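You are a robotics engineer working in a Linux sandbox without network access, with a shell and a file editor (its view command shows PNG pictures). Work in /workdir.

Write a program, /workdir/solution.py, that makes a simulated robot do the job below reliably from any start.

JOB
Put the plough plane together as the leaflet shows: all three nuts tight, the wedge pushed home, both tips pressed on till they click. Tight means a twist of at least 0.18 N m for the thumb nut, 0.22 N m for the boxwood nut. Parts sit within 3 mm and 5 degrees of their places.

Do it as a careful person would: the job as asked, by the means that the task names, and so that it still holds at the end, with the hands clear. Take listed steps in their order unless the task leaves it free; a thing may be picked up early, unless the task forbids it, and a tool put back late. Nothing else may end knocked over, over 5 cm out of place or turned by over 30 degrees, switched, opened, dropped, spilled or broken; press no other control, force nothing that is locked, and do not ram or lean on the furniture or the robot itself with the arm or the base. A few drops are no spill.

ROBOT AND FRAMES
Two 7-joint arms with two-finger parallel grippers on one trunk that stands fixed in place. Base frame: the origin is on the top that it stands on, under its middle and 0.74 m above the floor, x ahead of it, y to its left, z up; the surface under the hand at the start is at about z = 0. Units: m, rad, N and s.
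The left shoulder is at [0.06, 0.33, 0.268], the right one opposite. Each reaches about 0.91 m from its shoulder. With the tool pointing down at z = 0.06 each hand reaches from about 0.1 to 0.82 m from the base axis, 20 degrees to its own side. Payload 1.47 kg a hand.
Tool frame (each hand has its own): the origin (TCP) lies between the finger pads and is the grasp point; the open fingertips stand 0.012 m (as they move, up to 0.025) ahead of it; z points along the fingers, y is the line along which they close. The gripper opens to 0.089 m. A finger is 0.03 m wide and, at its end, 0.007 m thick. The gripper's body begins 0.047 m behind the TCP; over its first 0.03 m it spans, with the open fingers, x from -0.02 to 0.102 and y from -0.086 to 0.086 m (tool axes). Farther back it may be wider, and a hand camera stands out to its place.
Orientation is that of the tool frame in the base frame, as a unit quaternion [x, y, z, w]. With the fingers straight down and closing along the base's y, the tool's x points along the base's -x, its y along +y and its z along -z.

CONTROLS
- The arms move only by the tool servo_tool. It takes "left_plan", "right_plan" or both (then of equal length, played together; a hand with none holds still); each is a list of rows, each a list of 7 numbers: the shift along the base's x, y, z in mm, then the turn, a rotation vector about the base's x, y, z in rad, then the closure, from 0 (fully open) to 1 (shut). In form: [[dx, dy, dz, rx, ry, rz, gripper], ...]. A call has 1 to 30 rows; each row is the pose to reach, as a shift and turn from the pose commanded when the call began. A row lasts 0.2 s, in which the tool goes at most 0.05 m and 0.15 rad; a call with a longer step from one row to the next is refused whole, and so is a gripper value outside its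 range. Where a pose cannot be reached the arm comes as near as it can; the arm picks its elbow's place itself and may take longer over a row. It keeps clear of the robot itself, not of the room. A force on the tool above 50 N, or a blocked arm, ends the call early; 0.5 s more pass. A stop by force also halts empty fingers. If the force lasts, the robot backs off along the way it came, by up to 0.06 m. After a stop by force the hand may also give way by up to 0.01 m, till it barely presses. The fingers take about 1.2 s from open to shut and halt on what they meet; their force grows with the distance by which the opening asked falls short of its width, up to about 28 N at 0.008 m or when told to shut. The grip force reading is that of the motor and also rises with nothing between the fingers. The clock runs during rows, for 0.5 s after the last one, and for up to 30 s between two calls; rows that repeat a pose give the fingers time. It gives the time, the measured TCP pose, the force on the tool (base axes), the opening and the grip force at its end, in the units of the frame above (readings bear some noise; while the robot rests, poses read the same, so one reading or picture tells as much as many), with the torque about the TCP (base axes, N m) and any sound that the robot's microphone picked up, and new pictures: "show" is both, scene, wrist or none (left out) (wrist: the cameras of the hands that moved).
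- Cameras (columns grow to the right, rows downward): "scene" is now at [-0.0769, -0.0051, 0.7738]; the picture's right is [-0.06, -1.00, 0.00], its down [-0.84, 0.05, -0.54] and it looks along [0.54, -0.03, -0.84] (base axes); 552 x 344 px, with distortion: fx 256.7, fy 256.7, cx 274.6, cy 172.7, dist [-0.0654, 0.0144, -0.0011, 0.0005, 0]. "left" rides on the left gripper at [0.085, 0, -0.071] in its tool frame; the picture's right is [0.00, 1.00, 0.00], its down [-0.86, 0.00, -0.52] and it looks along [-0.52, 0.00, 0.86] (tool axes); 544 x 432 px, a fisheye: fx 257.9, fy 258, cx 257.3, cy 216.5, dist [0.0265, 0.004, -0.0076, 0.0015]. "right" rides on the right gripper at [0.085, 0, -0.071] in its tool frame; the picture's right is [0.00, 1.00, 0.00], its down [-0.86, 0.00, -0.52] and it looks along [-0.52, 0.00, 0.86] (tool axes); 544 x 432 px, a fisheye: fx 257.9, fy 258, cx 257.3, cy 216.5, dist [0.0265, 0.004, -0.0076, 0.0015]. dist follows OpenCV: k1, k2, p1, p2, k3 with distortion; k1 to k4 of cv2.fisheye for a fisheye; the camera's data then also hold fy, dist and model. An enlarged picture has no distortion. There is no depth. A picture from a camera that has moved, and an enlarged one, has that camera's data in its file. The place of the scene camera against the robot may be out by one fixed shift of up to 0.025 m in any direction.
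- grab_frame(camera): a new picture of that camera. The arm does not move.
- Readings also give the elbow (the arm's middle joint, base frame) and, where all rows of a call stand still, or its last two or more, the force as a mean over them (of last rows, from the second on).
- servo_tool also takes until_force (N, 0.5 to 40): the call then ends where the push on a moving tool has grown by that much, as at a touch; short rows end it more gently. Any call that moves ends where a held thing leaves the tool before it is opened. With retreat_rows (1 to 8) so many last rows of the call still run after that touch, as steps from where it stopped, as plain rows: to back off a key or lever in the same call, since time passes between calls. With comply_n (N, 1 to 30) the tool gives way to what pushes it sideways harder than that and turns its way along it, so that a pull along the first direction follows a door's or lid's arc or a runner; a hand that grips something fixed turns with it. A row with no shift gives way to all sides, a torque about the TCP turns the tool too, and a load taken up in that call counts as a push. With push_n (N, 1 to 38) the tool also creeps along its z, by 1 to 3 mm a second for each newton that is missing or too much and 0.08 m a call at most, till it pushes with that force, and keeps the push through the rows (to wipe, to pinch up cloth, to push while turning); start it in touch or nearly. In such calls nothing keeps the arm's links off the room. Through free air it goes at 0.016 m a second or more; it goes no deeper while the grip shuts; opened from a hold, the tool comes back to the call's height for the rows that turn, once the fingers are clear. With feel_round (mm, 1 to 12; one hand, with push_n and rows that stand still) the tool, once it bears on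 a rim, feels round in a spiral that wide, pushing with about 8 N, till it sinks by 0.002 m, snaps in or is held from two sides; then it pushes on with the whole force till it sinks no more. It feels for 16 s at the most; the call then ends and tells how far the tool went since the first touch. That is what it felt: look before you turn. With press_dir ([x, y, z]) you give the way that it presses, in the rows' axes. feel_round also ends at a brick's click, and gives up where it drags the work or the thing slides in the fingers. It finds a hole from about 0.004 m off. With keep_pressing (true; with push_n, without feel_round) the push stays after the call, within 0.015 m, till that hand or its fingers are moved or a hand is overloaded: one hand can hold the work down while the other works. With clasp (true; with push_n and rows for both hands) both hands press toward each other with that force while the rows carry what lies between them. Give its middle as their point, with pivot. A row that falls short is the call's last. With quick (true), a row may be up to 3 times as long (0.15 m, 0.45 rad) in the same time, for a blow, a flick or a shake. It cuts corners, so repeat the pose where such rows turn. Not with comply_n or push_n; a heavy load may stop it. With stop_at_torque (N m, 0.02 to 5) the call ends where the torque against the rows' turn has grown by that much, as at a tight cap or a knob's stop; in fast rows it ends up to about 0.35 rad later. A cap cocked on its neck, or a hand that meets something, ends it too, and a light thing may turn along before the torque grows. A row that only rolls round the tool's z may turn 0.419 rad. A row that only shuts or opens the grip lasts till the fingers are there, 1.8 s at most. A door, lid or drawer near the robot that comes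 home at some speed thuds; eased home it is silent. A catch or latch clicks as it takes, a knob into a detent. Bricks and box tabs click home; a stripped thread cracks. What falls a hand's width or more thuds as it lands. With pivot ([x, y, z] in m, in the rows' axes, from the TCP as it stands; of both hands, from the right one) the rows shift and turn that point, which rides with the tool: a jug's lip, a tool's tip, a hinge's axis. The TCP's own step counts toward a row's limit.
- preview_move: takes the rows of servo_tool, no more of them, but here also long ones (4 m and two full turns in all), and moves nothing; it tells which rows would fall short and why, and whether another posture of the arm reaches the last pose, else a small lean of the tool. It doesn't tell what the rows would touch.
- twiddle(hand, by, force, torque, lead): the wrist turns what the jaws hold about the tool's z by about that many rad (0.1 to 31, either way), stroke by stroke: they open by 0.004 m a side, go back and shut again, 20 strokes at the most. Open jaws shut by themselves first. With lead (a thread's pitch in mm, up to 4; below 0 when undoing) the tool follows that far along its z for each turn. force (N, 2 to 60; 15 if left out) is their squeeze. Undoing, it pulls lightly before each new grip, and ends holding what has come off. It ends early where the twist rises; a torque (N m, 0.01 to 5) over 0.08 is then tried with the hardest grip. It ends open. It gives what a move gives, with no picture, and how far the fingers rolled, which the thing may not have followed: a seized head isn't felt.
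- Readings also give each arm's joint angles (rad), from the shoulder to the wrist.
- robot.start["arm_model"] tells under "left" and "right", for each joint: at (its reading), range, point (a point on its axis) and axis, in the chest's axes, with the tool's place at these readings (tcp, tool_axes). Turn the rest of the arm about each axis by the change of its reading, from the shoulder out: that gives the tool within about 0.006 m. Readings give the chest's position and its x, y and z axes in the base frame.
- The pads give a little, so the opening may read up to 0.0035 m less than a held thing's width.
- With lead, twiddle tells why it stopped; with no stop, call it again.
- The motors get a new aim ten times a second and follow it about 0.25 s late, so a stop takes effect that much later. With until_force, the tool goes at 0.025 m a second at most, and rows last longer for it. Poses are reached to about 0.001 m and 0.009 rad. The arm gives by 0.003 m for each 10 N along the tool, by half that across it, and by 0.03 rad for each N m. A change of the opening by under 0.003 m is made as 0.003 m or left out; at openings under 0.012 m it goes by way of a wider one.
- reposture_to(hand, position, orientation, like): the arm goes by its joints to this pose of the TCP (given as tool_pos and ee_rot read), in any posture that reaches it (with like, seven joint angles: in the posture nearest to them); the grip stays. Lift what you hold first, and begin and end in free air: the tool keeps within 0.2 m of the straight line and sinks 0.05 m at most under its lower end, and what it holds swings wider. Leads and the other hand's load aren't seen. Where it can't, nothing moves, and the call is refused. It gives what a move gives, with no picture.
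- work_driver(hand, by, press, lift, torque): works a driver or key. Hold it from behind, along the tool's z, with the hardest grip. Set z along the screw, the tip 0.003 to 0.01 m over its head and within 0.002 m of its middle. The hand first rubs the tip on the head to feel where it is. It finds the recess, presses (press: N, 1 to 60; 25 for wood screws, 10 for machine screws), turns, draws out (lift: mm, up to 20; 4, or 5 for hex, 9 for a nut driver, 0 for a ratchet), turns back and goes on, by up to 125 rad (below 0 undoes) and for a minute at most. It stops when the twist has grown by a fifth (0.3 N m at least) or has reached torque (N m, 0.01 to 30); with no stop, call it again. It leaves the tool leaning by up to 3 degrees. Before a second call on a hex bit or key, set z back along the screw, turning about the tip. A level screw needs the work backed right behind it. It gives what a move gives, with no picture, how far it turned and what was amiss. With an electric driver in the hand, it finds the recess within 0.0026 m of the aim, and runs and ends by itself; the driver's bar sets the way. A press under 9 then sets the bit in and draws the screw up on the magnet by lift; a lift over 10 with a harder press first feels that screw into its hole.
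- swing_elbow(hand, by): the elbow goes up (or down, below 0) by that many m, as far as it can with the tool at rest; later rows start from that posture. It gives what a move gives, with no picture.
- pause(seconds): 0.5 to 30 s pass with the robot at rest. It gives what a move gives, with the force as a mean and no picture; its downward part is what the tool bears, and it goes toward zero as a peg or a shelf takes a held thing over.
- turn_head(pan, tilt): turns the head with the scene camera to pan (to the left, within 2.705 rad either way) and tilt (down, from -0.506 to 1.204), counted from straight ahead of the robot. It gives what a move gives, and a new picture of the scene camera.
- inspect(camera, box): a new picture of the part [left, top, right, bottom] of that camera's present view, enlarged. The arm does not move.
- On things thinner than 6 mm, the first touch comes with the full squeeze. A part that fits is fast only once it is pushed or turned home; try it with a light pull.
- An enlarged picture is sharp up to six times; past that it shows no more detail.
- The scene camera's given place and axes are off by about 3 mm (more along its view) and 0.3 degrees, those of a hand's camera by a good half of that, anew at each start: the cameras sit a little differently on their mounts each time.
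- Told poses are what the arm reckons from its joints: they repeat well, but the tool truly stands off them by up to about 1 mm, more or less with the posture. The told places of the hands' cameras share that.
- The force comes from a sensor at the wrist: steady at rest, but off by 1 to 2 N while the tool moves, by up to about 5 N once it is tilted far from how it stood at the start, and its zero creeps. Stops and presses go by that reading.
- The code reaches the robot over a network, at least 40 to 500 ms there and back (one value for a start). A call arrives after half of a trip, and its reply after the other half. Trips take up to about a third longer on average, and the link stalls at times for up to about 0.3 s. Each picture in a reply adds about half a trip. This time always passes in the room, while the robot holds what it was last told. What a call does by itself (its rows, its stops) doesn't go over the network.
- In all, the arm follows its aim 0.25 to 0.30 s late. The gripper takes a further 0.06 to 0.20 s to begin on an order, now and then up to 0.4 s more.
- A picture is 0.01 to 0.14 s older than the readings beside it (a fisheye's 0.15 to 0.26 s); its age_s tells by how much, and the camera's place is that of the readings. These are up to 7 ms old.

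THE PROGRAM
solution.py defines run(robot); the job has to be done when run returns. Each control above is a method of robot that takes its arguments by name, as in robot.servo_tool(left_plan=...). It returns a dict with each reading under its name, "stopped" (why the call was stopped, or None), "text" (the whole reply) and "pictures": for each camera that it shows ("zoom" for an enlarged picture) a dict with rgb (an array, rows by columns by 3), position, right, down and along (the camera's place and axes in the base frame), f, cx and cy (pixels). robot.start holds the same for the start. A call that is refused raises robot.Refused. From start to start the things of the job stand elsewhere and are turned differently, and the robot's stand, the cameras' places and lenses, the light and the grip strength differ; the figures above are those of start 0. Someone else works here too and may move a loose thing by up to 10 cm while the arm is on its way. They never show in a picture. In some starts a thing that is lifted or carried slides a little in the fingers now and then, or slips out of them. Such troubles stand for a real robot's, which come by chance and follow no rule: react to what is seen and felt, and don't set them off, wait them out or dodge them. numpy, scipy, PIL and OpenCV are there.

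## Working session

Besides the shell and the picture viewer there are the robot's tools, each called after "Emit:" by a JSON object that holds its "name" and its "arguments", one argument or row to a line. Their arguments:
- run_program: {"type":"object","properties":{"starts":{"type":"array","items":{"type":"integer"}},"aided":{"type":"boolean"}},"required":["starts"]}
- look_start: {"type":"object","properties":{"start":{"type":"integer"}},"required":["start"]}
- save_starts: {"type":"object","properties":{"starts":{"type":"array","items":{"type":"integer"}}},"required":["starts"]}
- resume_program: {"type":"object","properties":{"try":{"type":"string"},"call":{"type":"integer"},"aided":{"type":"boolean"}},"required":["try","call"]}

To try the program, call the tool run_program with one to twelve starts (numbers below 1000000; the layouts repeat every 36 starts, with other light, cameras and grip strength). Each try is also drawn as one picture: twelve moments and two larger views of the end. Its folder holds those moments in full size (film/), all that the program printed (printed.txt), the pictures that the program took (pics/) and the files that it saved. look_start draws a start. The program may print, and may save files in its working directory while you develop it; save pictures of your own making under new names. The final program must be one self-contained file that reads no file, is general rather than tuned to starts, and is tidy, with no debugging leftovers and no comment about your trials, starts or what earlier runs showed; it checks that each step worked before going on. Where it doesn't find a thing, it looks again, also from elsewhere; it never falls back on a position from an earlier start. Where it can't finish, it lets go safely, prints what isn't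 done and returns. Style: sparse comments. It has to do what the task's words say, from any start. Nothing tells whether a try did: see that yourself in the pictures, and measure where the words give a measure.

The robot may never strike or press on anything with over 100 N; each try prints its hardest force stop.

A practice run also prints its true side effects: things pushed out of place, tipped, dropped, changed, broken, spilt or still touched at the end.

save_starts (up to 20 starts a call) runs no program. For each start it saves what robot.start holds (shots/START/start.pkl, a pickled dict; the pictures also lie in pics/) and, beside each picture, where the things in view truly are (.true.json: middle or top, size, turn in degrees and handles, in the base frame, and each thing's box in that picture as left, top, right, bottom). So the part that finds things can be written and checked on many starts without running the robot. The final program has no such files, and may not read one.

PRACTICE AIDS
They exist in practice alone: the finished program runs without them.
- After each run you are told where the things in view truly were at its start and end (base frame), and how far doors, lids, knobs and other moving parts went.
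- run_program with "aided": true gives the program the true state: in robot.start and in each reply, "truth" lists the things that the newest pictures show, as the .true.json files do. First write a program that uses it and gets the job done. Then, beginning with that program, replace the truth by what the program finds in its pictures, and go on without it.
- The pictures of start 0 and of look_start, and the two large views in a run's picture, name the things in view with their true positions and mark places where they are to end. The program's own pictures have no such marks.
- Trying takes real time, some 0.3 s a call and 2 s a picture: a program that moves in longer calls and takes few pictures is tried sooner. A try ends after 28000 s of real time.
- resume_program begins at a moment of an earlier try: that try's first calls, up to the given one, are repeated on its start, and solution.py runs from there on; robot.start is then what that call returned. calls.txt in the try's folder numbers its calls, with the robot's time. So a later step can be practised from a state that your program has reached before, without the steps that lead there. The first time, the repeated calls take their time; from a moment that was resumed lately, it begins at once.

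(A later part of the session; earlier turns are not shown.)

```bash
cd /workdir && cat dev/c_rig.py dev/g_plan.py
```

```text
class Room:
    """What stands on and round the table."""

    def __init__(self):
        self.fence = self.rack = self.leaflet = None
        self.parts = []

    def shapes(self, *skip):
        fixed = [(FENCE, self.fence), (RACK, self.rack), (LEAFLET, self.leaflet), (MAST, Pose())]
        return [(shape, pose) for shape, pose in fixed if pose is not None and shape not in skip] + [
            (part.kind.shape, part.pose) for part in self.parts if part not in skip]

    def far_things(self, points):
        """Distance to the head's mast, the walls and the leaflet."""
        mast = [drum_distance(points, np.zeros(3), .053, .05), drum_distance(points, np.zeros(3), .046, .09),
                box_distance(points, Pose(), [-.13, -.027, .08], [.076, .027, .105])]
        d = [np.min(mast, 0) + 0.006, rod_distance(points, [0, 0, .1], [-.17, 0, .75], .025), points[..., 0] + 0.28]
        if self.fence is not None:
            d.append(WALL - self.fence.inv()(points)[..., 1])
        if self.leaflet is not None:
            x, y, z = np.moveaxis(self.leaflet.inv()(points), -1, 0)
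            slope = -y * np.cos(LEAFLET_LEAN) + z * np.sin(LEAFLET_LEAN)
            face = np.stack([np.abs(x) - .215, slope, z - .267], -1)
            d.append(norm(np.maximum(face, 0)) + np.minimum(face.max(-1), 0))
        return np.min(d, 0)

    def near_things(self, points, skip=None, table=True):
        """Distance to the table, the jig, the rack and the parts."""
        d = [points[..., 2] + (0 if table else 1)]
        if self.fence is not None:
            d += [box_distance(points, self.fence, low, high) for low, high in FENCE_BOXES]
            d += [drum_distance(points, self.fence([x, 0, 0]), .008, ARM_TOP) for x in (-ARM_X, ARM_X)]
        if self.rack is not None:
            d += [box_distance(points, self.rack, low, high) for low, high in RACK_BOXES]
            d += [drum_distance(points, self.rack(peg.p * [1, 1, 0]), .0073, .023) for peg in PEGS]
        d += [part.distance(points) for part in self.parts if part is not skip and not part.held]
        return np.min(d, 0)


class Rig:
    """The robot, with moves that are checked against the room before they are made."""

    def __init__(self, robot):
        self.robot = robot
        self.state = dict(robot.start)
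        chest = np.array(self.state["chest position"])
        self.arms = {h: Arm(self.state["arm_model"][h], chest, side) for h, side in zip(HANDS, (1, -1))}
        self.room = Room()
        self.aim = {h: self.reading(h) for h in HANDS}
        self.closure = {h: 0.0 for h in HANDS}
        self.load = {h: np.zeros((0, 4)) for h in HANDS}
        self.lens = {name: View(picture) for name, picture in self.state["pictures"].items()}
        self.lens_error = {name: np.zeros(3) for name in self.lens}
        self.least_width = {h: -1.0 for h in HANDS}
        self.resting = {h: (arm.centres[:4], arm.radii[:4]) for h, arm in self.arms.items()}

    def call(self, name, **arguments):
        try:
            reply = getattr(self.robot, name)(**arguments)
        except self.robot.Refused as refusal:
            raise Failed(f"{name} was refused: {refusal}")
        if "left_tool_pos" in reply:
            self.state = dict(reply)
        debug_call(self, name, arguments, reply)  #DBG
        return reply

    def reading(self, h):
        return Pose(self.state[h + "_tool_pos"], Rotation.from_quat(self.state[h + "_ee_rot"]).as_matrix())

    def pose(self, h):
        """Where the tool was last sent, which is steadier than its reading."""
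        return self.aim[h]

    def joints(self, h):
        return np.array(self.state[h + "_joint angles"])

    def width(self, h):
        return self.state[h + "_grip_width"]

    def force(self, h):
        return np.array(self.state[h + "_force"])

    def row(self, h, pose, width=None):
        if width is not None:
            self.closure[h] = float(np.clip(1 - width / OPEN, 0, 1))
        here = self.pose(h)
        return [*map(float, (pose.p - here.p) / MM), *map(float, rotvec(pose.m @ here.m.T)), self.closure[h]]

    def servo(self, h, rows, **options):
        here = self.pose(h)
        reply = self.call("servo_tool", **{h + "_plan": rows}, **options)
        way, reading = [here] + [here.turned(row[3:6]).shifted(np.array(row[:3]) * MM) for row in rows], self.reading(h)
        self.aim[h] = reading if reply["stopped"] else way[-1]
        if "on the row" in str(reply["stopped"]):
            self.aim[h] = min((x for a, b in zip(way, way[1:]) for x in steps(a, b, 0.0002)), key=lambda x: norm(x.p - reading.p))
        off, angle = self.aim[h].gap(reading)
        if off > 0.015 or angle > 0.05:
            self.aim[h] = reading
        self.check_hold(h)
        return reply

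    def check_hold(self, h):
        if self.width(h) < self.least_width[h]:
            raise Failed("the part slipped out of the fingers")

    def follow(self, h, poses, **options):
        while poses:
            here = self.pose(h)
            count = next((i for i, x in enumerate(poses[:30]) if here.gap(x)[1] > 2.8), 30)
            lead = steps(here, poses[0], 0.048, 0.145)
            batch, poses = (lead + poses[1:count])[:30], (lead + poses[1:count])[30:] + poses[count:]
            reply = self.servo(h, [self.row(h, x) for x in batch], **options)
            if reply["stopped"]:
                break
        return reply

    def move(self, h, goal, step=0.04, rest=0, **options):
        return self.follow(h, steps(self.pose(h), goal, step) + [goal] * rest, **options)

    def shift(self, h, by, **options):
        return self.move(h, self.pose(h).shifted(by), **options)

    def grip(self, h, width):
        return self.servo(h, [self.row(h, self.pose(h), width)])

    def view(self, h, picture):
        """A hand camera's picture; its place also tells the tool's place better than the plain reading does."""
        view, tool = View(picture), self.reading(h)
        tool = self.aim[h] = tool.shifted(view.pose.p - tool(CAMERA.p))
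        view.pose = view.pose.shifted(tool.m @ self.lens_error[h])
        view.blockers = [(hand_shape(self.width(h)), tool)]
        return view

    def zoom(self, camera, point, size):
        """An enlarged picture that takes in `size` round a point."""
        lens = self.lens[camera]
        lens.pose = self.pose(camera) * CAMERA if camera in HANDS else lens.told.shifted(self.lens_error[camera])
        frame = vec(*lens.rgb.shape[1::-1])
        half = np.minimum(size / 2 / lens.pixel(point), frame / 2)
        middle = np.clip(lens.project(point), half, frame - half)
        picture = self.call("inspect", camera=camera, box=[int(x) for x in (*(middle - half), *(middle + half))])["pictures"]["zoom"]
        debug_picture(self, camera, picture)  #DBG
        if camera in HANDS:
            return self.view(camera, picture)
        view = View(picture)
        view.pose = view.pose.shifted(self.lens_error[camera])
        return view

    def turn_head(self, pan, tilt):
        self.lens["scene"] = View(self.call("turn_head", pan=pan, tilt=tilt)["pictures"]["scene"])

    def balls(self, hands=HANDS):
        """The arms and the sockets behind their feet, as far as they may hide something."""
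        sockets = [[*self.arms[h].shoulder[:2] - [0.08, 0], 0.05, 0.07] for h in HANDS]
        return np.vstack([sockets, *(np.c_[self.body(h)] for h in hands)])

    def hand_points(self, h, p, m, width=None, laden=True):
        balls = hand_balls(self.width(h) if width is None else width)
        balls = np.vstack([balls, self.load[h]]) if laden else balls
        return np.einsum("nab,kb->nka", m, balls[:, :3]) + p[:, None], balls[:, 3]

    def body(self, h):
        here = self.pose(h)
        points, radii = self.hand_points(h, here.p[None], here.m[None])
        return np.vstack([self.arms[h].balls(self.joints(h))[0], points[0]]), np.r_[self.arms[h].radii, radii]

    def clearance(self, h, q, width=None, other=True):
        """Least room to spare for each posture, leaving out the small things that the fingers work among.

        The other arm counts as it stands or, without `other`, as it will when it is parked.
        """
        arm = self.arms[h]
        links = arm.balls(q)
        hand, radii = self.hand_points(h, *arm.forward(q), width)
        points, radii = np.concatenate([links[:, 4:], hand], 1), np.r_[arm.radii[4:], radii]
        room = [(self.room.far_things(points) - radii).min(1),
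                (self.room.near_things(links[:, 7:]) - arm.radii[7:]).min(1)]
        outer = 12
        own = norm(points[:, outer:, None] - links[:, None, :7]) - radii[outer:, None] - arm.radii[:7]
        room.append(own.min((1, 2)))
        centres, sizes = self.body(opposite(h)) if other else self.resting[opposite(h)]
        big = sizes > 0.007
        room.append((norm(points[:, :, None] - centres[big]) - radii[:, None] - sizes[big]).min((1, 2)) - 0.01)
        return np.min(room, 0)

    def way_clearance(self, h, p, m):
        points, radii = self.hand_points(h, p, m)
        return (self.room.near_things(points) - radii).min()

    def hand_clearance(self, h, p, m, width, skip=None):
        """Room to spare between the bare hand and what stands on the table."""
        points, radii = self.hand_points(h, p, m, width, False)
        return (self.room.near_things(points, skip, False) - radii).min(1)

    def trace(self, h, q, poses):
        """The postures that the servo would pass through, or None if it would fall short."""
        arm, out = self.arms[h], []
        for x in poses:
            new, miss = arm.solve(q, x.p, x.m[None], steps=5)
            if miss[0] > 1e-3 or not arm.within(new)[0] or np.abs(new - q).max() > 0.6:
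                return None
            q = new
            out.append(new[0])
        return np.array(out)

    def safe(self, h, q, margin=0.012):
        if q is None:
            return False
        now = self.clearance(h, self.joints(h))[0]
        return self.clearance(h, q).min() >= min(margin, now - 0.006)

    def raised(self, h, pose, height):
        """The pose lifted until hand and load are this high, and stepped aside where it is cramped there."""
        points, radii = self.hand_points(h, pose.p[None], pose.m[None])
        lift = max(0.0, height - (points[0, :, 2] - radii).min())
        for asides in ([np.zeros(3)], [level(a) * d for d in (.02, .05, .1) for a in ROUND[::3]]):
            options = [pose.shifted(UP * lift + aside) for aside in asides]
            q, sound = self.arms[h].postures(options)
            cost = np.where(sound, norm(np.array(asides)) + 6 * np.maximum(0, 0.028 - self.clearance(h, q)), 9)
            if cost.min() == 0:
                break
        return options[int(np.argmin(cost))]

    def climb(self, h, low, high):
        """Steps between a pose among the things and one above them, or None if they would brush something."""
        first = low.shifted(UP * np.clip(high.p[2] - low.p[2], 0, 0.012))
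        if norm((high.p - low.p)[:2]) < 1e-6:
            return steps(low, high)
        path = steps(first, high, 0.008)
        if self.way_clearance(h, np.array([x.p for x in path]), np.array([x.m for x in path])) > 0.001:
            return steps(low, first) + steps(first, high, 0.03)

    def plan(self, h, goal, then=()):
        """Legs that lead clear of everything to the goal, in a posture that also allows the poses in `then`."""
        arm, here, q0 = self.arms[h], self.pose(h), self.joints(h)
        sequel = [x for a, b in zip([goal, *then], then) for x in steps(a, b, 0.03, 0.3)]
        if here.gap(goal)[0] < 0.09 and here.gap(goal)[1] < 0.5 and norm((goal.p - here.p)[:2]) < 0.015:
            path = steps(here, goal)
            if self.safe(h, self.trace(h, q0, path + sequel)):
                return [("servo", path)]
        starts, ends = {}, {}
        for height in (.05, .14, .22, .3):
            start, end = self.raised(h, here, height), self.raised(h, goal, height)
            rise, fall = self.climb(h, here, start), self.climb(h, goal, end)
            first = rise and self.trace(h, q0, rise)
            if rise and self.safe(h, first):
                starts[height] = start, rise, first[-1]
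            if fall:
                ends[height] = end, fall[-2::-1] + [goal]
        pairs = sorted(((a, b) for a in starts for b in ends), key=lambda pair: sum(pair) + 0.1 * abs(pair[0] - pair[1]))
        for by_joints in (False, True):
            for a, b in pairs:
                (start, rise, q), (end, fall) = starts[a], ends[b]
                for swivel in (0.0, 0.45, -0.45, 0.9) if by_joints else (0.0,):
                    q1, sound = arm.postures([end], swivel)
                    if not sound[0]:
                        continue
                    sweep = np.linspace(q, q1[0], 60)
                    p, m = arm.forward(sweep)
                    t = np.linspace(0, 1, len(p))[:, None]
                    line = start.p + t * (end.p - start.p)
                    if by_joints:
                        if (self.way_clearance(h, p, m) > 0.04 and norm(p - line).max() < 0.19 and self.safe(h, sweep, 0.015)
                                and self.safe(h, self.trace(h, q1, fall + sequel))):
                            return [("servo", rise), ("joints", end, q1[0]), ("servo", fall)]
                        continue
                    for track in (line, p + (1 - t) * (start.p - p[0])):
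                        track[:, 2] = np.maximum(track[:, 2], line[:, 2])
                        if self.way_clearance(h, track, m) < 0.012:
                            continue
                        path = rise + thinned([Pose(*x) for x in zip(track, m)]) + fall
                        trace = self.trace(h, q0, path + sequel)
                        if self.safe(h, trace) and abs(trace[len(path) - 1, 2]) < 0.9:
                            return [("servo", path)]
        return None

    def travel(self, h, goal, then=(), legs=None):
        for attempt in range(3):
            legs = legs if legs and not attempt else self.plan(h, goal, then)
            if legs is None:
                raise Failed(f"the {h} arm has no clear way")
            for kind, *leg in legs:
                if kind == "joints":
                    reply = self.call("reposture_to", hand=h, position=leg[0].p.tolist(), like=leg[1].tolist(),
                                      orientation=Rotation.from_matrix(leg[0].m).as_quat().tolist())
                    self.aim[h] = self.reading(h)
                    self.check_hold(h)
                elif len(legs) == 1 or self.pose(h).gap(leg[0][-1])[0] > 0.003:
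                    reply = self.follow(h, leg[0])
                else:
                    continue
                if reply["stopped"]:
                    break
            off, angle = self.reading(h).gap(goal)
            if off < 0.004 and angle < 0.03:
                return
        raise Failed(f"the {h} hand did not arrive")


def opposite(h):
    return HANDS[h == "left"]


def steps(a, b, step=0.045, turn=0.135):
    off, angle = a.gap(b)
    n = int(np.ceil(max(off / step, angle / turn, 1e-6)))
    return [a.toward(b, i / n) for i in range(1, n + 1)]


def thinned(poses):
    """The same path in even steps that each fit one row."""
    cost = np.cumsum([0] + [max(np.array(a.gap(b)) / (0.044, 0.132)) + 1e-9 for a, b in zip(poses, poses[1:])])
    marks = np.interp(np.linspace(0, cost[-1], int(cost[-1]) + 2)[1:], cost, np.arange(len(poses)))
    return [poses[min(int(t), len(poses) - 2)].toward(poses[min(int(t), len(poses) - 2) + 1], t - min(int(t), len(poses) - 2))
            for t in marks]


# ---------------------------------------------------------------- choosing grips

SLACK = 0.008
STANCES = [(lean, 0) for lean in (0, .15, .3, .5, .7, .9, 1.1, -.25, -.5)] + [(0, edge) for edge in (.006, -.006, .011, -.011)]


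class Grasp:
    """A hand and its pose in the frame of the part that it takes."""

    def __init__(self, hand, grip, floor, yaw, lean, edge):
        point, _, self.width, low = grip
        m = pointing(yaw, lean)
        self.hand, self.stance, self.askew = hand, (id(grip), lean, edge), abs(lean) + 50 * abs(edge)
        edge -= 0.015 * np.clip(lean / 0.8, -1, 1)
        height = max(low, floor + np.clip(low, 0.0003, 0.0015) + (0.015 - abs(edge)) * abs(np.sin(lean)))
        self.tool = Pose(point + UP * height - m @ [edge, 0, finger_reach(self.width)], m)


def backed(pose, by=0.045):
    """The pose from which a hand comes down to this one."""
    return pose.shifted(unit(UP - pose.m[:, 2]) * by)


def rate(rig, h, poses, width, skip=None):
    """How awkward each pose is for this hand; infinite where it cannot go."""
    cost = np.full(len(poses), np.inf)
    p, m = np.array([x.p for x in poses]), np.array([x.m for x in poses])
    spare = np.minimum(*(rig.hand_clearance(h, p + unit(UP - m[:, :, 2]) * d, m, width, skip) for d in (0, 0.015)))
    for swivel in (0.0, 0.45, -0.45, 0.9):
        todo = np.flatnonzero((spare > 0) & (cost > 0.6 * abs(swivel) + 0.5))
        if len(todo):
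            q, sound = rig.arms[h].postures([poses[i] for i in todo], swivel)
            todo, q = todo[sound], q[sound]
        if len(todo):
            room = rig.clearance(h, q, width, other=False)
            price = (0.12 * q[:, 6] ** 2 + 0.6 * abs(swivel) + 20 * np.maximum(0, 0.04 - room)
                     + 2 * np.maximum(0, 0.9 - q[:, 3]) + np.where(room < 0.014, np.inf, 0))
            cost[todo] = np.minimum(cost[todo], price)
    return cost + 300 * np.maximum(0, 0.005 - spare)


def grasps(rig, part, grips, stances, hands=HANDS):
    """The workable grasps on a part, each with its cost."""
    out, floor = [], -part.pose.p[2] if part.kind is WASHER else 0.0
    for h in hands:
        walled = 0.4 * (rig.room.fence.inv()(rig.arms[h].shoulder)[1] > 0.15)
        for rank, grip in enumerate(grips):
            options = [Grasp(h, grip, floor, yaw, *stance) for yaw in (ROUND if grip[1] is None else [grip[1]]) for stance in stances]
            costs = rate(rig, h, [part.pose * g.tool for g in options], grip[2] + SLACK, part)
            out += [(cost + walled + 0.15 * rank + 1.5 * g.askew, g) for cost, g in zip(costs, options) if cost < np.inf]
    return sorted(out, key=lambda pair: pair[0])
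```

```bash
cd /workdir && cat dev/e_parts.py dev/a_geom.py
```

```text
# ---------------------------------------------------------------- the parts, measured in mm

WALL = 0.456
LEAFLET_LEAN = 0.6
ARM_X = 0.060
ARM_TOP = 0.113
COLLAR_SEAT = 0.038
STOCK_SEAT = COLLAR_SEAT + 0.012
STOCK_TOP = STOCK_SEAT + 0.030
TIP_SEAT = 0.105
FENCE_BOXES = [([-.123, -.037, 0], [.123, .077, .020]), ([-.1, -.016, 0], [.1, .059, .038])]
RACK_BOXES = [([-.03, -.03, 0], [.14, .03, .008]), ([.105, -.026, 0], [.115, .026, .017])]
PEGS = [Pose([x, 0, 0.017]) for x in (0, 0.055)]
POST = [(7.95, 38), (7.95, 79.5), (7.6, 80), (7.6, 100), (7.95, 101.1), (5.95, 105.1), (4.45, 105.1), (4.45, 113), (0, 113)]


def fence_shape():
    s = Shape().box(-122.4, 122.4, -36.1, 76.4, 0, 19.3).box(-100, 100, 13.8, 58.2, 19.3, 27.7)
    s.box(-100, 100, 40.3, 58.2, 27.7, 32.3, foot=False)
    for x in (-60, 60):
        s.box(x - 15.8, x + 15.8, -15.6, 15.8, 19.3, 38).lathe(POST, x, faint=(2, 3), n=20)
    return s.done()


def rack_shape():
    s = Shape().box(-30, 140, -30, 30, 0, 8).box(105, 115, -26, 26, 8, 17)
    for x in (0, 55):
        s.lathe([(7.25, 8), (7.25, 23), (0, 23)], x, n=20)
    return s.done()


def leaflet_shape():
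    s, top = Shape(), 265
    corners = [(-210, 0, 0), (210, 0, 0), (210, top * np.tan(LEAFLET_LEAN), top), (-210, top * np.tan(LEAFLET_LEAN), top)]
    s.face(*corners)
    return s.mark(corners, [0, -np.cos(LEAFLET_LEAN), np.sin(LEAFLET_LEAN)]).done()


def stock_shape():
    s = Shape().box(-7.5, 7.5, -22, 22, 0, 27)
    s.prism([(-100, 22), (-100, -11), (-89, -22), (-7.5, -22), (-7.5, 22)], 0, 30)
    s.prism([(7.5, 22), (7.5, -22), (89, -22), (100, -11), (100, 22)], 0, 30)
    s.box(-98, -18, 22, 36, 13.5, 16.5).box(2, 98, 22, 36, 13.5, 16.5)
    s.bore(-60, 2, 30, 8.4).bore(60, 2, 30, 8.4).lathe([(3, 27), (3, 39.2), (2.2, 40), (0, 40)], 0, -2, n=16)
    s.mark([(18, -22, 9), (40, -22, 9), (40, -22, 21), (18, -22, 21)], [0, -1, 0])
    return s.prism([(40, -22), (49.5, -32), (51.5, -30), (44, -22)], 10, 20).done()


def wedge_shape():
    head = [(36.8 + 10.3 * np.cos(a), 10.3 * np.sin(a)) for a in np.radians(np.arange(-150, 151, 30))]
    return Shape().prism([(-47, -4.2), (20.6, -9), (20.6, -6.2), *head, (20.6, 6.2), (20.6, 9), (-47, 4.2)], 0, 11).done()


def hand_shape(width):
    s, half, tip = Shape(), width / 2 / MM, finger_reach(width) / MM
    for side in (1, -1):
        for x, y0, y1, z0, z1 in ((15.3, -0.3, 7.3, tip - 38, tip + .3), (9.5, 7, 14, tip - 38, tip - 13), (17, 3, 32, -60, tip - 37)):
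            s.box(-x, x, *sorted([side * (half + y0), side * (half + y1)]), z0, z1)
    return s.box(-31, 31, -50, 50, -100, -47).done()


def fingertip_shape(width):
    """The lines along which the hand's own camera sees the fingertips end."""
    s, half, tip = Shape().box(0, 1, 0, 1, -90, -89), width / 2 / MM, finger_reach(width) / MM
    s.edges = []
    for side in (1, -1):
        for ends in (((-12, 0, -.3), (12, 0, -.3)), ((-15, 0, 3), (-15, 0, 28)), ((15, 2.5, .3), (15, 6, .3)), ((15, 7.1, 1.5), (15, 7.1, 10))):
            s.edge(*[(x + 0.7, side * (half + y), tip - z - 2.2) for x, y, z in ends], [1, 0, -1], [1, 0, -1])
    return s.done()


def ring(profile, faint=()):
    return Shape().lathe(profile + profile[:1] * (profile[0][0] > 0), faint=faint).done()


class Kind:
    """A kind of part: its shape, its bulk as boxes or a drum, and its grips.

    A grip is the point between the pads, the way the camera then faces (None: any), the width and the
    height of the fingertips, all in the part's own frame.
    """

    def __init__(self, name, colour, shape, grips, boxes=(), rough=()):
        self.name, self.shape, self.colour = name, shape, colour
        self.grips, self.rough = ([(vec(x, y, 0) * MM, yaw, width * MM, low * MM) for x, y, yaw, width, low in rows]
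                                  for rows in (grips, rough))
        self.boxes = [(vec(*box[::2]) * MM, vec(*box[1::2]) * MM) for box in boxes]
        self.corners = corners = np.unique(shape.faces.reshape(-1, 3), axis=0)
        self.round = not boxes
        self.height = corners[:, 2].max()
        self.middle = (corners.min(0) + corners.max(0)) / 2
        self.radius = norm((corners - self.middle)[:, :2]).max()

    def distance(self, pose, points):
        if self.round:
            local = pose.inv()(points) - self.middle
            d = np.stack([norm(local[..., :2]) - self.radius, np.abs(local[..., 2]) - self.height / 2], -1)
            return norm(np.maximum(d, 0)) + np.minimum(d.max(-1), 0)
        return np.min([box_distance(points, pose, low, high) for low, high in self.boxes], 0)

    def balls(self):
        if self.round:
            return np.array([[*self.middle, self.radius]])
        out = []
        for low, high in self.boxes:
            size = np.sort(high - low)[1]
            spots = [np.linspace(a + min(size, b - a) / 2, b - min(size, b - a) / 2, int(np.ceil((b - a) / size - 1e-6)))
                     for a, b in zip(low, high)]
            out += [[*p, size / 2] for p in grid(*spots)]
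        return np.array(out)


QUARTER = np.pi / 2
COLLAR = Kind("spacer collar", "red", ring([(8.3, 0), (18.6, 0), (18.6, 11.3), (18.0, 12), (8.3, 12)]), [(0, 0, None, 37.2, 4.5)])
STOCK = Kind("stock", "red", stock_shape(), [(0, 0, 0, 44, 19), (0, 0, np.pi, 44, 19)],
             [(-100, 100, -22, 22, 0, 30), (-98, 98, 22, 36, 13, 17), (38, 52, -32, -22, 10, 20), (-3, 3, -5, 1, 30, 40)],
             [(0, -2, None, 6, 31.5)])
STOP = Kind("depth stop", "brass", Shape().box(-6.8, 6.8, -17.7, 26, 0, 5.7).box(-21.7, 21.7, 26, 30.6, 0, 18).bore(0, 0, 5.7, 3.75).done(),
            [(0, 28.3, -QUARTER, 43.4, 5.5), (0, 28.3, 0, 4.6, 8), (0, 28.3, np.pi, 4.6, 8), (0, 28.3, QUARTER, 43.4, 5.5)],
            [(-7, 7, -18, 26, 0, 6), (-22, 22, 26, 31, 0, 18)])
THUMB = Kind("thumb nut", "brass", ring([(3.3, 0), (7, 0), (7, 5), (12.95, 5), (12.95, 15), (3.3, 15)]), [(0, 0, None, 25.8, 6)])
WASHER = Kind("brass washer", "brass", ring([(8.5, 0), (17.85, 0), (17.85, 4), (8.5, 4)]), [(0, 0, None, 35.6, -3)])
NUT = Kind("boxwood nut", "yellow", ring([(8.26, 0), (19.6, 0), (19.6, 2.5), (18.8, 4), (19.8, 10), (18.5, 14), (12, 16), (8.26, 16)], (4, 6)),
           [(0, 0, None, 39.4, 3)])
WEDGE = Kind("wedge", "dark", wedge_shape(), [(28, 0, np.pi, 20.6, 1.5), (28, 0, 0, 20.6, 1.5)], [(-47, -10, -7, 7, 0, 11), (-10, 47, -10, 10, 0, 11)],
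             [(x, 0, side + skew, width + 36 * abs(skew), 1.5) for skew in (0, .45, -.45) for x, width in ((0, 16), (-30, 12)) for side in (0, np.pi)])
TIP = Kind("arm tip", "white", ring([(0, 0), (7.75, 0), (7.75, 10.8), (6, 14.9), (0, 17)], (2,)), [(0, 0, None, 15.4, 3)])
FENCE, RACK, LEAFLET = fence_shape(), rack_shape(), leaflet_shape()
POST_SHAPE = Shape().lathe(POST, faint=(2, 3)).done()
STUD = Shape().lathe([(3, 0), (3, 6.5), (2.2, 7.3), (0, 7.3)], n=16).done()
MAST = Shape().lathe([(53, 0), (53, 46), (0, 46)], n=12).box(-125, 75, -26, 26, 81, 104).done()


class Part:
    def __init__(self, kind, pose):
        self.kind, self.pose = kind, pose
        self.held = self.fitted = False

    def distance(self, points):
        return self.kind.distance(self.pose, points)

    @property
    def middle(self):
        return self.pose(self.kind.middle)

    @property
    def corners(self):
        return self.pose(self.kind.corners)
import cv2
import numpy as np
from scipy import ndimage
from scipy.spatial.transform import Rotation

HANDS = ("left", "right")
UP = np.array([0.0, 0.0, 1.0])
MM = 0.001
ROUND = np.arange(24) * np.pi / 12


class Failed(Exception):
    """A step did not work."""


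class Missing(Failed):
    """A part is not where it was thought to be."""

    def __init__(self, part, what):
        super().__init__(f"the {part.kind.name} {what}")
        self.part = part


class Hopeless(Failed):
    """There is no point in trying again."""


# ---------------------------------------------------------------- geometry

def vec(*values):
    return np.array(values, float)


def norm(v):
    return np.linalg.norm(v, axis=-1)


def unit(v):
    v = np.asarray(v, float)
    return v / np.maximum(norm(v), 1e-12)[..., None]


def rot(v):
    return Rotation.from_rotvec(np.array(v, float)).as_matrix()


def rotvec(m):
    return Rotation.from_matrix(m).as_rotvec()


def wrap(a):
    return (a + np.pi) % (2 * np.pi) - np.pi


def heading(v):
    return np.arctan2(v[1], v[0])


def level(a):
    return vec(np.cos(a), np.sin(a), 0)


class Pose:
    def __init__(self, p=(0, 0, 0), m=None):
        self.p = np.array(p, float)
        self.m = np.eye(3) if m is None else np.array(m, float)

    def __call__(self, points):
        return np.asarray(points, float) @ self.m.T + self.p

    def __mul__(self, other):
        return Pose(self(other.p), self.m @ other.m)

    def inv(self):
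        return Pose(-self.m.T @ self.p, self.m.T)

    def shifted(self, d):
        return Pose(self.p + d, self.m)

    def turned(self, w, about=None):
        about = self.p if about is None else about
        return Pose(about + rot(w) @ (self.p - about), rot(w) @ self.m)

    def toward(self, other, t):
        return Pose(self.p + t * (other.p - self.p), rot(t * rotvec(other.m @ self.m.T)) @ self.m)

    def gap(self, other):
        return norm(other.p - self.p), norm(rotvec(other.m @ self.m.T))

    @property
    def yaw(self):
        return np.arctan2(self.m[1, 0] - self.m[0, 1], self.m[0, 0] + self.m[1, 1])

    @property
    def tilt(self):
        return np.arccos(min(1.0, abs(self.m[2, 2])))


def flat(p, yaw=0.0):
    return Pose(p, rot(UP * yaw))


def pointing(yaw, lean=0.0):
    """Tool axes with the camera toward `yaw` and the fingers leant that way by `lean`."""
    return rot(UP * yaw) @ rot([0, -lean, 0]) @ np.diag([1.0, -1.0, -1.0])


def grid(xs, ys, zs):
    return np.stack(np.meshgrid(xs, ys, zs, indexing="ij"), -1).reshape(-1, 3).astype(float)
```

```bash
cd /workdir && cat dev/d_shape.py dev/f_find.py
```

```text
# ---------------------------------------------------------------- shapes and their fit to pictures

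class Shape:
    """Faces that hide what lies behind them and edges that show in a picture; sizes are given in mm."""

    def __init__(self):
        self.faces, self.edges = [], []

    def face(self, *corners):
        c = np.array(corners) * MM
        self.faces += [(c[0], a, b) for a, b in zip(c[1:], c[2:])]

    def edge(self, a, b, n1, n2, sharp=True):
        self.edges.append([np.array(a) * MM, np.array(b) * MM, unit(n1), unit(n2), np.full(3, float(sharp))])

    def prism(self, outline, z0, z1, foot=True):
        """An upright prism on an anticlockwise outline."""
        low, high = (np.c_[outline, np.full(len(outline), float(z))] for z in (z0, z1))
        sides = unit(np.cross(np.roll(low, -1, 0) - low, UP))
        for i in range(len(low)):
            k = (i + 1) % len(low)
            self.face(low[i], low[k], high[k], high[i])
            self.face(high.mean(0), high[i], high[k])
            self.face(low.mean(0), low[k], low[i])
            self.edge(high[i], high[k], sides[i], UP)
            self.edge(low[i], high[i], sides[i], sides[i - 1], sides[i] @ sides[i - 1] < 0.8)
            if foot:
                self.edge(low[i], low[k], sides[i], -UP)
        return self

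    def box(self, x0, x1, y0, y1, z0, z1, foot=True):
        return self.prism([(x0, y0), (x1, y0), (x1, y1), (x0, y1)], z0, z1, foot)

    def lathe(self, profile, x=0.0, y=0.0, faint=(), n=32):
        """A turned part; its profile of (radius, height) runs up the outside and over the top."""
        out = np.array([level(a) for a in np.arange(n) * 2 * np.pi / n])
        mid = unit(out + np.roll(out, -1, 0))
        rings = [out * r * 1.003 + [x, y, z] for r, z in profile]
        normals = [unit(mid * (z1 - z0) - UP * (r1 - r0)) for (r0, z0), (r1, z1) in zip(profile, profile[1:])]
        for j, ring in enumerate(rings):
            for i in range(n):
                k = (i + 1) % n
                if j < len(normals):
                    self.face(ring[i], ring[k], rings[j + 1][k], rings[j + 1][i])
                    if profile[j + 1][1] > profile[j][1] + 0.05:
                        self.edge(ring[i], rings[j + 1][i], normals[j][i], normals[j][i - 1], False)
                if profile[j][0] > 0:
                    self.edge(ring[i], ring[k], normals[max(j - 1, 0)][i], normals[min(j, len(normals) - 1)][i], j not in faint)
        return self

    def mark(self, points, normal):
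        """A closed line on a face."""
        for a, b in zip(points, np.roll(points, -1, 0)):
            self.edge(a, b, normal, normal)
        return self

    def bore(self, x, y, z, radius):
        return self.mark([level(a) * radius * 1.003 + [x, y, z] for a in np.arange(32) * np.pi / 16], UP)

    def done(self):
        self.faces, self.edges = np.array(self.faces), np.array(self.edges)
        return self

    def samples(self, eye, spacing):
        """Points and directions along the edges that can show from `eye`."""
        a, b, n1, n2, sharp = self.edges.transpose(1, 0, 2)
        view = unit(eye - (a + b) / 2)
        f1, f2 = (view * n1).sum(1), (view * n2).sum(1)
        shows = ((f1 * f2 < 0) | ((sharp[:, 0] > 0) & (np.maximum(f1, f2) > 0.1))) & (norm(b - a) > 1e-5)
        counts = np.where(shows, np.maximum(1, np.round(norm(b - a) / spacing)), 0).astype(int)
        index = np.repeat(np.arange(len(a)), counts)
        t = (np.arange(len(index)) - np.repeat(np.cumsum(counts) - counts, counts) + 0.5) / counts[index]
        self.picked = index, t  #DBG
        return a[index] + t[:, None] * (b - a)[index], unit(b - a)[index]


def hidden(eye, points, faces, slack=0.0004):
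    """Which points lie behind one of the triangles."""
    a, b, c = (faces - eye).transpose(1, 0, 2)
    volume = (a * np.cross(b, c)).sum(1)
    keep = np.abs(volume) > 1e-14
    planes = [(np.cross(u, v)[keep] / volume[keep, None]).astype(np.float32) for u, v in ((a, b), (b, c), (c, a))]
    d = points - eye
    d = (d * (1 - slack / norm(d))[:, None]).astype(np.float32)
    u, v, w = (d @ x.T for x in planes)
    return ((u >= 0) & (v >= 0) & (w >= 0) & (u + v + w > 1)).any(1)


class View:
    """A picture with its camera."""

    def __init__(self, picture, blockers=()):
        self.rgb = picture["rgb"]
        axes = Rotation.from_matrix(np.array([picture["right"], picture["down"], picture["along"]]).T).as_matrix()
        self.told = self.pose = Pose(picture["position"], axes)
        self.f = vec(picture["f"], picture.get("fy", picture["f"]))
        self.centre = vec(picture["cx"], picture["cy"])
        self.model, self.dist = picture.get("model"), picture.get("dist")
        self.blockers = list(blockers)
        self.cache = {}

    def project(self, points):
        v = self.pose.inv()(points)
        n = v[..., :2] / np.maximum(v[..., 2:], 1e-3)
        r = np.maximum(norm(n), 1e-9)[..., None]
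        if self.model == "fisheye":
            a = np.arctan(r)
            n = n / r * a * (1 + sum(k * a ** (2 * i + 2) for i, k in enumerate(self.dist)))
        elif self.model:
            r = np.minimum(r, 1.6)
            n = n * (1 + self.dist[0] * r ** 2 + self.dist[1] * r ** 4)
        return n * self.f + self.centre

    def inside(self, uv, border=2):
        height, width = self.rgb.shape[:2]
        ok = ((uv >= border) & (uv <= vec(width, height) - 1 - border)).all(-1)
        return ok & (norm(uv - self.centre) < 265) if self.model == "fisheye" else ok

    def pixel(self, point):
        """The size of a pixel at this point."""
        v = self.pose.inv()(point)
        return (norm(v) if self.model == "fisheye" else v[2]) / self.f[0]

    def gradients(self):
        if "gradients" not in self.cache:
            image = cv2.GaussianBlur(self.rgb.astype(np.float32), (0, 0), 1.1)
            grey = image.mean(2, keepdims=True)
            image = grey + 2.0 * (image - grey)
            scale = 16 * np.sqrt(cv2.GaussianBlur(grey, (0, 0), 6) + 10)[..., None]
            gx, gy = (cv2.Sobel(image, cv2.CV_32F, dx, 1 - dx, ksize=3) / scale for dx in (1, 0))
            self.cache["gradients"] = gx, gy, max(0.05, 2.5 * np.median(np.sqrt((gx ** 2 + gy ** 2).sum(2))))
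        return self.cache["gradients"]


class Outline:
    """A shape's edges in one view, and where the picture has edges across them."""

    def __init__(self, view, shape, pose, reach, others=(), focus=None):
        pixel = view.pixel(pose(shape.edges[:, 0].mean(0)))
        points, along = shape.samples(pose.inv()(view.pose.p), max(0.0008, 4 * pixel))
        points, along = pose(points), along @ pose.m.T
        uv = view.project(points)
        keep = view.inside(uv, 4)
        if focus is not None:
            keep &= focus(pose.inv()(points))
        for thing, place in [(shape, pose), *others, *view.blockers]:
            if keep.any():
                keep[keep] = ~hidden(place.inv()(view.pose.p), place.inv()(points[keep]), thing.faces)
        self.picked = [x[keep] for x in shape.picked]  #DBG
        self.view, self.points, self.uv, self.pixel = view, points[keep], uv[keep], pixel
        tangent = unit(view.project(self.points + 1e-4 * along[keep]) - self.uv)
        self.normal = tangent[:, ::-1] * [1, -1]
        self.pull = np.stack([((view.project(self.points + 1e-5 * e) - self.uv) * self.normal).sum(1) / 1e-5
                              for e in np.eye(3)], 1)
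        self.span = int(np.clip(1.2 * reach / pixel, 5, 150))
        offsets = np.arange(-self.span, self.span + 1)
        self.peak = self.where = np.zeros((0, len(offsets)))
        if not keep.any():
            return
        gx, gy, floor = view.gradients()
        across = alongside = 0
        for side in (-1.5, 0, 1.5):
            at = (self.uv + side * tangent)[:, None] + offsets[:, None] * self.normal[:, None]
            x, y = (cv2.remap(g, at.astype(np.float32), None, cv2.INTER_CUBIC) for g in (gx, gy))
            across = across + x * self.normal[:, :1, None] + y * self.normal[:, 1:, None]
            alongside = alongside + x * tangent[:, :1, None] + y * tangent[:, 1:, None]
        r, stray = norm(across) / 3, norm(alongside) / 3
        before, after = np.roll(r, 1, 1), np.roll(r, -1, 1)
        top = (r > before) & (r >= after) & (r > floor) & (stray < 0.5 * r) & (np.abs(offsets) < self.span)
        self.peak = top * r / (r + 3 * floor)
        self.where = offsets + top * 0.5 * (before - after) / np.minimum(before - 2 * r + after, -1e-6)

    def jacobian(self, about):
        return np.c_[self.pull, np.cross(self.points - about, self.pull)]

    def scores(self, shifts, tolerance):
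        """Edge evidence for each row of shifts (pixels along the normals)."""
        soft = ndimage.maximum_filter1d(self.peak, 2 * int(tolerance / 2) + 1, 1)
        soft = ndimage.gaussian_filter1d(soft, max(0.6, tolerance / 2), 1)
        index = np.clip(np.rint(shifts).astype(int) + self.span, 0, 2 * self.span)
        return soft[np.arange(len(soft)), index].sum(1)

    def match(self, shift, sigma):
        """The likely offset of each edge point, and the trust in it."""
        w = self.peak * np.exp(-0.5 * ((self.where - shift[:, None]) / sigma) ** 2)
        total = w.sum(1)
        return (w * self.where).sum(1) / np.maximum(total, 1e-9), total / (total + 0.15)

    def support(self):
        return ((self.peak > 0) & (np.abs(self.where) < max(1.3, 0.00025 / self.pixel))).any(1)


def settle(outlines, jacobians, prior, start, widest):
    """Least squares on the edges, with a window that narrows; `prior` is the spread of each unknown."""
    x = np.array(start, float)
    for share in (1, 0.7, 0.5, 0.35, 0.25, 0.15, 0, 0):
        a, b = np.diag(1 / np.array(prior) ** 2), np.zeros(len(x))
        for o, jac in zip(outlines, jacobians):
            sigma = max(1.2, 0.00015 / o.pixel, share * widest / o.pixel)
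            target, trust = o.match(jac @ x, sigma)
            weighted = jac.T * trust * 0.3 / max(1.0, 0.00015 / o.pixel) ** 2
            a, b = a + weighted @ jac, b + weighted @ target
        x = np.linalg.solve(a, b)
    return x, np.linalg.inv(a)


def fit(views, shape, pose, reach=0.004, spin=0.0, rise=0.0, rock=0.0, others=(), focus=None, axes=None):
    """The pose at which the shape's edges lie on the pictures' edges, and the share of them that do.

    The search covers `reach` sideways and `spin` in yaw; `rise` and `rock` are the spreads of height and tilt.
    """
    axes = np.eye(3) if axes is None else axes
    basis = np.kron(np.eye(2), axes)
    prior = np.maximum(vec(reach, reach, rise, rock, rock, spin), 1e-6)
    for stage in range(3):
        outlines = [Outline(v, shape, pose, 0.002, others, focus) for v in views]
        points = np.vstack([o.points for o in outlines])
        if len(points) < 12:
            return pose, 0.0
        about = points.mean(0) if spin else pose.p
        lever = np.sqrt((norm(points - about) ** 2).mean())
        start, cell = np.zeros(6), max(reach / 10, spin * lever / 10)
        if stage == 0:
            outlines = [Outline(v, shape, pose, 1.4 * reach + 1.5 * spin * lever, others, focus) for v in views]
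        outlines = [o for o in outlines if len(o.points)]
        jacobians = [o.jacobian(about) @ basis for o in outlines]
        if stage == 0:
            side = np.linspace(-reach, reach, 2 * int(round(reach / cell)) + 1)
            turns = np.linspace(-spin, spin, 2 * int(round(spin * lever / cell)) + 1)
            tries = np.insert(grid(side, side, turns), [2, 2, 2], 0, 1)
            start = tries[np.argmax(sum(o.scores(tries @ j.T, cell / o.pixel) for o, j in zip(outlines, jacobians)))]
        x, _ = settle(outlines, jacobians, prior, start, (1.5 * cell, 0.0005, 0.0003)[stage])
        x = basis @ x
        pose = pose.turned(x[3:], about).shifted(x[:3])
    support = np.concatenate([Outline(v, shape, pose, 0.001, others, focus).support() for v in views])
    return pose, support.mean() if len(support) >= 12 else 0.0


# ---------------------------------------------------------------- finding things

class Chart:
    """What the pictures from one place show, laid out on the table's plane."""

    def __init__(self, views, middle, half, cell, things=(), balls=()):
        self.views, self.eye, self.cell = views, views[0].pose.p, cell
        n = int(np.ceil(half / cell / 2))
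        self.size = 4 * n
        self.corner = middle[:2] - 2 * n * cell
        axis = (4 * np.arange(n) + 1.5) * cell
        ground = grid(self.corner[0] + axis, self.corner[1] + axis, [0]).reshape(n, n, 3)
        image, best = np.zeros((self.size, self.size, 3), np.float32), np.zeros((self.size, self.size), np.float32)
        for view in views:
            uv = view.project(ground)
            frame = vec(*view.rgb.shape[1::-1])
            inner = np.minimum(uv, frame - 1 - uv).min(-1) * view.inside(uv)
            blur = 0.4 * cell / view.pixel(middle)
            rgb = cv2.GaussianBlur(view.rgb, (0, 0), blur) if blur > 0.5 else view.rgb
            uv, inner = (cv2.resize(x.astype(np.float32), best.shape) for x in (uv, inner))
            inner[cv2.erode(inner, np.ones((7, 7))) <= 0] = 0
            image[inner > best] = np.log(cv2.remap(rgb, uv, None, cv2.INTER_LINEAR)[inner > best] + 8.0)
            best = np.maximum(best, inner)
        self.open = (best > 0) & ~self.cover([*things, *views[0].blockers], balls)
        self.edges = self.directions(image) * (cv2.erode(best, np.ones((7, 7))) > 0)
        r, g, b = np.moveaxis(image - self.background(image), -1, 0)
        light = (r + g + b) / 3
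        tints = {"red": r - g > 0.16, "yellow": (g - b > 0.13) & (r - g < 0.22),
                 "white": (light > 0.22) & (g - b < 0.16), "dark": (light < -0.28) & (r - g < 0.14)}
        tints["brass"] = tints["yellow"] | tints["white"]
        self.tint = {name: mask & self.open for name, mask in tints.items()}

    def background(self, image):
        size = (max(8, int(self.size * self.cell / 0.006)),) * 2
        small, seen = (cv2.resize(x, size, interpolation=cv2.INTER_AREA) for x in (image, self.open.astype(np.float32)))
        seen = seen > 0.99
        ground = usual = np.median(small[seen], 0) if seen.any() else np.zeros(3)
        for limit in (0.5, 0.25, 0.15):
            d = small - ground
            weight = (seen & (np.abs(d.mean(2)) < limit) & (np.ptp(d, axis=2) < 0.2)).astype(np.float32)[..., None]
            total, share = (ndimage.gaussian_filter(x, (5, 5, 0)) for x in (small * weight, weight))
            ground = (total + 0.002 * usual) / (share + 0.002)
        return cv2.resize(ground.astype(np.float32), self.open.shape)

    @staticmethod
    def directions(image):
        """For eight directions, how clearly an edge runs that way near each cell."""
        gx, gy = (cv2.Sobel(cv2.GaussianBlur(image, (0, 0), 0.7), cv2.CV_32F, dy, 1 - dy) / 8 for dy in (0, 1))
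        xx, yy, xy = (gx * gx).sum(2), (gy * gy).sum(2), (gx * gy).sum(2)
        strength, normal = np.sqrt(xx + yy), 0.5 * np.arctan2(2 * xy, xx - yy)
        strength = np.maximum(strength - 0.02, 0) / (strength + 0.05)
        return np.array([cv2.GaussianBlur(cv2.dilate(strength * np.maximum(0, -np.cos(2 * (normal - a))) ** 2, np.ones((2, 2))), (0, 0), 0.8)
                         for a in np.arange(8, dtype=np.float32) * np.float32(np.pi / 8)])

    def cells(self, points):
        """Where the sight lines through these points meet the table."""
        stretch = self.eye[2] / np.maximum(self.eye[2] - points[..., 2:], 0.03 * self.eye[2])
        return (self.eye[:2] + (points[..., :2] - self.eye[:2]) * stretch - self.corner) / self.cell

    def cover(self, things, balls=()):
        mask = np.zeros((self.size, self.size), np.uint8)
        patches = [face for shape, pose in things for face in pose(shape.faces)]
        for ball in balls:
            across = Rotation.align_vectors([ball[:3] - self.eye], [UP])[0].apply([level(a) for a in ROUND[::2]])
            patches += [ball[:3] + 1.1 * ball[3] * across] * bool(norm(ball[:3] - self.eye) > 2 * ball[3])
        for patch in patches:
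            if patch[:, 2].min() < self.eye[2]:
                cv2.fillConvexPoly(mask, np.rint(self.cells(patch)[:, ::-1]).astype(np.int32), 1)
        return mask > 0

    def spots(self, mask, grow):
        near = cv2.dilate(mask.astype(np.uint8), np.ones((2 * int(grow / self.cell) + 1,) * 2))
        found = np.argwhere(near[::2, ::2]) * 2 * self.cell + self.corner
        return np.c_[found, np.zeros(len(found))]

    def scan(self, shape, rests, spots, count, apart):
        """The most promising poses of a shape that lies in one of these ways at one of these spots."""
        if not len(spots):
            return []
        best, which = np.zeros(len(spots)), np.zeros(len(spots), int)
        groups = np.unique(np.floor(spots[:, :2] / (0.3 * self.eye[2])) @ [1000, 1], return_inverse=True)[1]
        for group in range(groups.max() + 1):
            chosen = np.flatnonzero(groups == group)
            centre = spots[chosen].mean(0)
            offsets = ((spots[chosen] - centre)[:, :2] / self.cell).astype(np.float32)
            for i, rest in enumerate(rests):
                pose = rest.shifted(centre)
                points, along = shape.samples(pose.inv()(self.eye), 4 * self.cell)
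                every = len(points) // 100 + 1
                points, along = pose(points[::every]), along[::every] @ pose.m.T
                at = self.cells(points)
                way = self.cells(points + 1e-4 * along) - at
                layer = np.rint(np.arctan2(way[:, 1], way[:, 0]) * 8 / np.pi).astype(int) % 8
                stretch = (self.eye[2] / (self.eye[2] - points[:, 2:])).astype(np.float32)
                at = np.clip((at + 0.5).astype(np.float32) + offsets[:, None] * stretch, 0, self.size - 1).astype(np.int32)
                seen = self.open[at[..., 0], at[..., 1]]
                score = (self.edges[layer, at[..., 0], at[..., 1]] * seen).sum(1) / np.maximum(seen.sum(1), 0.7 * len(points))
                better = chosen[score > best[chosen]]
                which[better], best[better] = i, score[score > best[chosen]]
        out = []
        while len(out) < count and best.max() > 0.12:
            i = np.argmax(best)
            out.append(rests[which[i]].shifted(spots[i]))
            self.scores = getattr(self, 'scores', []) + [best[i]]  #DBG
            best[norm(spots - spots[i]) < apart] = 0
        return out

    def facing(self, point, radius):
        """The pictures that are needed to take in this place."""
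        room = [np.minimum(uv, vec(*v.rgb.shape[1::-1]) - uv).min() * v.pixel(point) for v in self.views for uv in [v.project(point)]]
        order = np.argsort(room)[::-1]
        return [self.views[i] for i in (order[:1] if max(room) > radius else order[:3]) if room[i] > -radius]


def turns(count, middle=(0, 0, 0)):
    return [flat([0, 0, 0], a) * Pose(-np.array(middle) * [1, 1, 0]) for a in np.arange(count) * 2 * np.pi / count]


def fixture(chart, shape, rests, spots, things=(), rise=0.0):
    """The best pose of a large fixed thing, and its support."""
    size = norm(np.ptp(shape.faces.reshape(-1, 3), axis=0)) / 2
    fits = [fit(chart.facing(pose.p, size), shape, pose, 3 * chart.cell, 3 * chart.cell / size, rise, others=things)
            for pose in chart.scan(shape, rests, spots, 3, 0.02)]
    return max(fits, key=lambda pair: pair[1], default=(None, 0.0))


def propped(kind):
    """The ways in which a part may lie with one side, or all of it, on something else."""
    out = []
    for rest in turns(24, kind.middle):
        out += [rest.shifted(UP * z) for z in (0.008, 0.016)]
        for tilted in (rest.turned(level(a) * tilt, np.zeros(3)) for a in ROUND[::3] for tilt in (0.25, 0.48)):
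            out.append(tilted.shifted(-UP * tilted(kind.corners)[:, 2].min()))
    return out


def candidates(chart, room, kind, count, loose=False):
    """Poses at which a part of this kind may lie, each with its merit."""
    spots = chart.spots(cv2.erode(chart.tint[kind.colour].astype(np.uint8), np.ones((2, 2))), 0.012)
    spots = spots[room.far_things(spots) > 0.005]
    if not loose:
        spots = spots[room.near_things(spots + 0.003 * UP, table=False) > 0.004]
    rests = propped(kind) if loose else turns(1 if kind.round else int(2.5 * kind.radius / chart.cell), kind.middle)
    out = []
    for pose in chart.scan(kind.shape, rests, spots, count, 0.004 if loose else 0.012):
        views = chart.facing(pose(kind.middle), kind.radius)
        pose, support = fit(views, kind.shape, pose, 3 * chart.cell, 0 if kind.round else 3 * chart.cell / kind.radius,
                            0.004 * loose, 0.15 * loose, room.shapes())
        patch = chart.cover([(kind.shape, pose)])
        seen = (patch & chart.open).sum() / max(1, patch.sum())
        if room.near_things(pose(kind.corners)).min() > -0.005:
            out.append(((support - 0.08 * loose) * min(1.0, 0.4 + seen), kind, pose, chart))
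    return out


def detect(views, middle, half, wanted, room, balls=()):
    """Add to the room the parts, at most so many of each kind, that these pictures show."""
    charts, pool, found = {}, [], []
    things = room.shapes(RACK)
    for kind, count in wanted.items():
        cell = 0.0025 if kind is STOCK else 0.0012
        if cell not in charts:
            charts[cell] = Chart(views, middle, half, cell, things, balls)
        pool += candidates(charts[cell], room, kind, 2 * count + 4)
    for late in (False, True):
        if late and STOP in wanted:
            pool += candidates(charts[0.0012], room, STOP, 4, True)
        for merit, kind, pose, chart in sorted(pool, key=lambda c: -c[0] - 3 * c[1].radius):
            if merit < (0.5 if late else 0.62 if kind is not STOP else 9) or sum(p.kind is kind for p in found) >= wanted[kind]:
                continue
            patch = chart.cover([(kind.shape, pose)])
            share = chart.tint[kind.colour][patch].sum() / max((patch & chart.open).sum(), 0.5 * patch.sum(), 1)
            note('cand', kind.name, pose.p, round(merit, 2), round(share, 2))  #DBG
            if share > 0.35:
                found.append(Part(kind, pose))
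                found[-1].support = merit  #DBG
                for other in charts.values():
                    taken = cv2.dilate(other.cover([(kind.shape, pose)]).astype(np.uint8), np.ones((3, 3))) > 0
                    other.tint = {name: mask & ~taken for name, mask in other.tint.items()}
    room.parts += found
    return found
```

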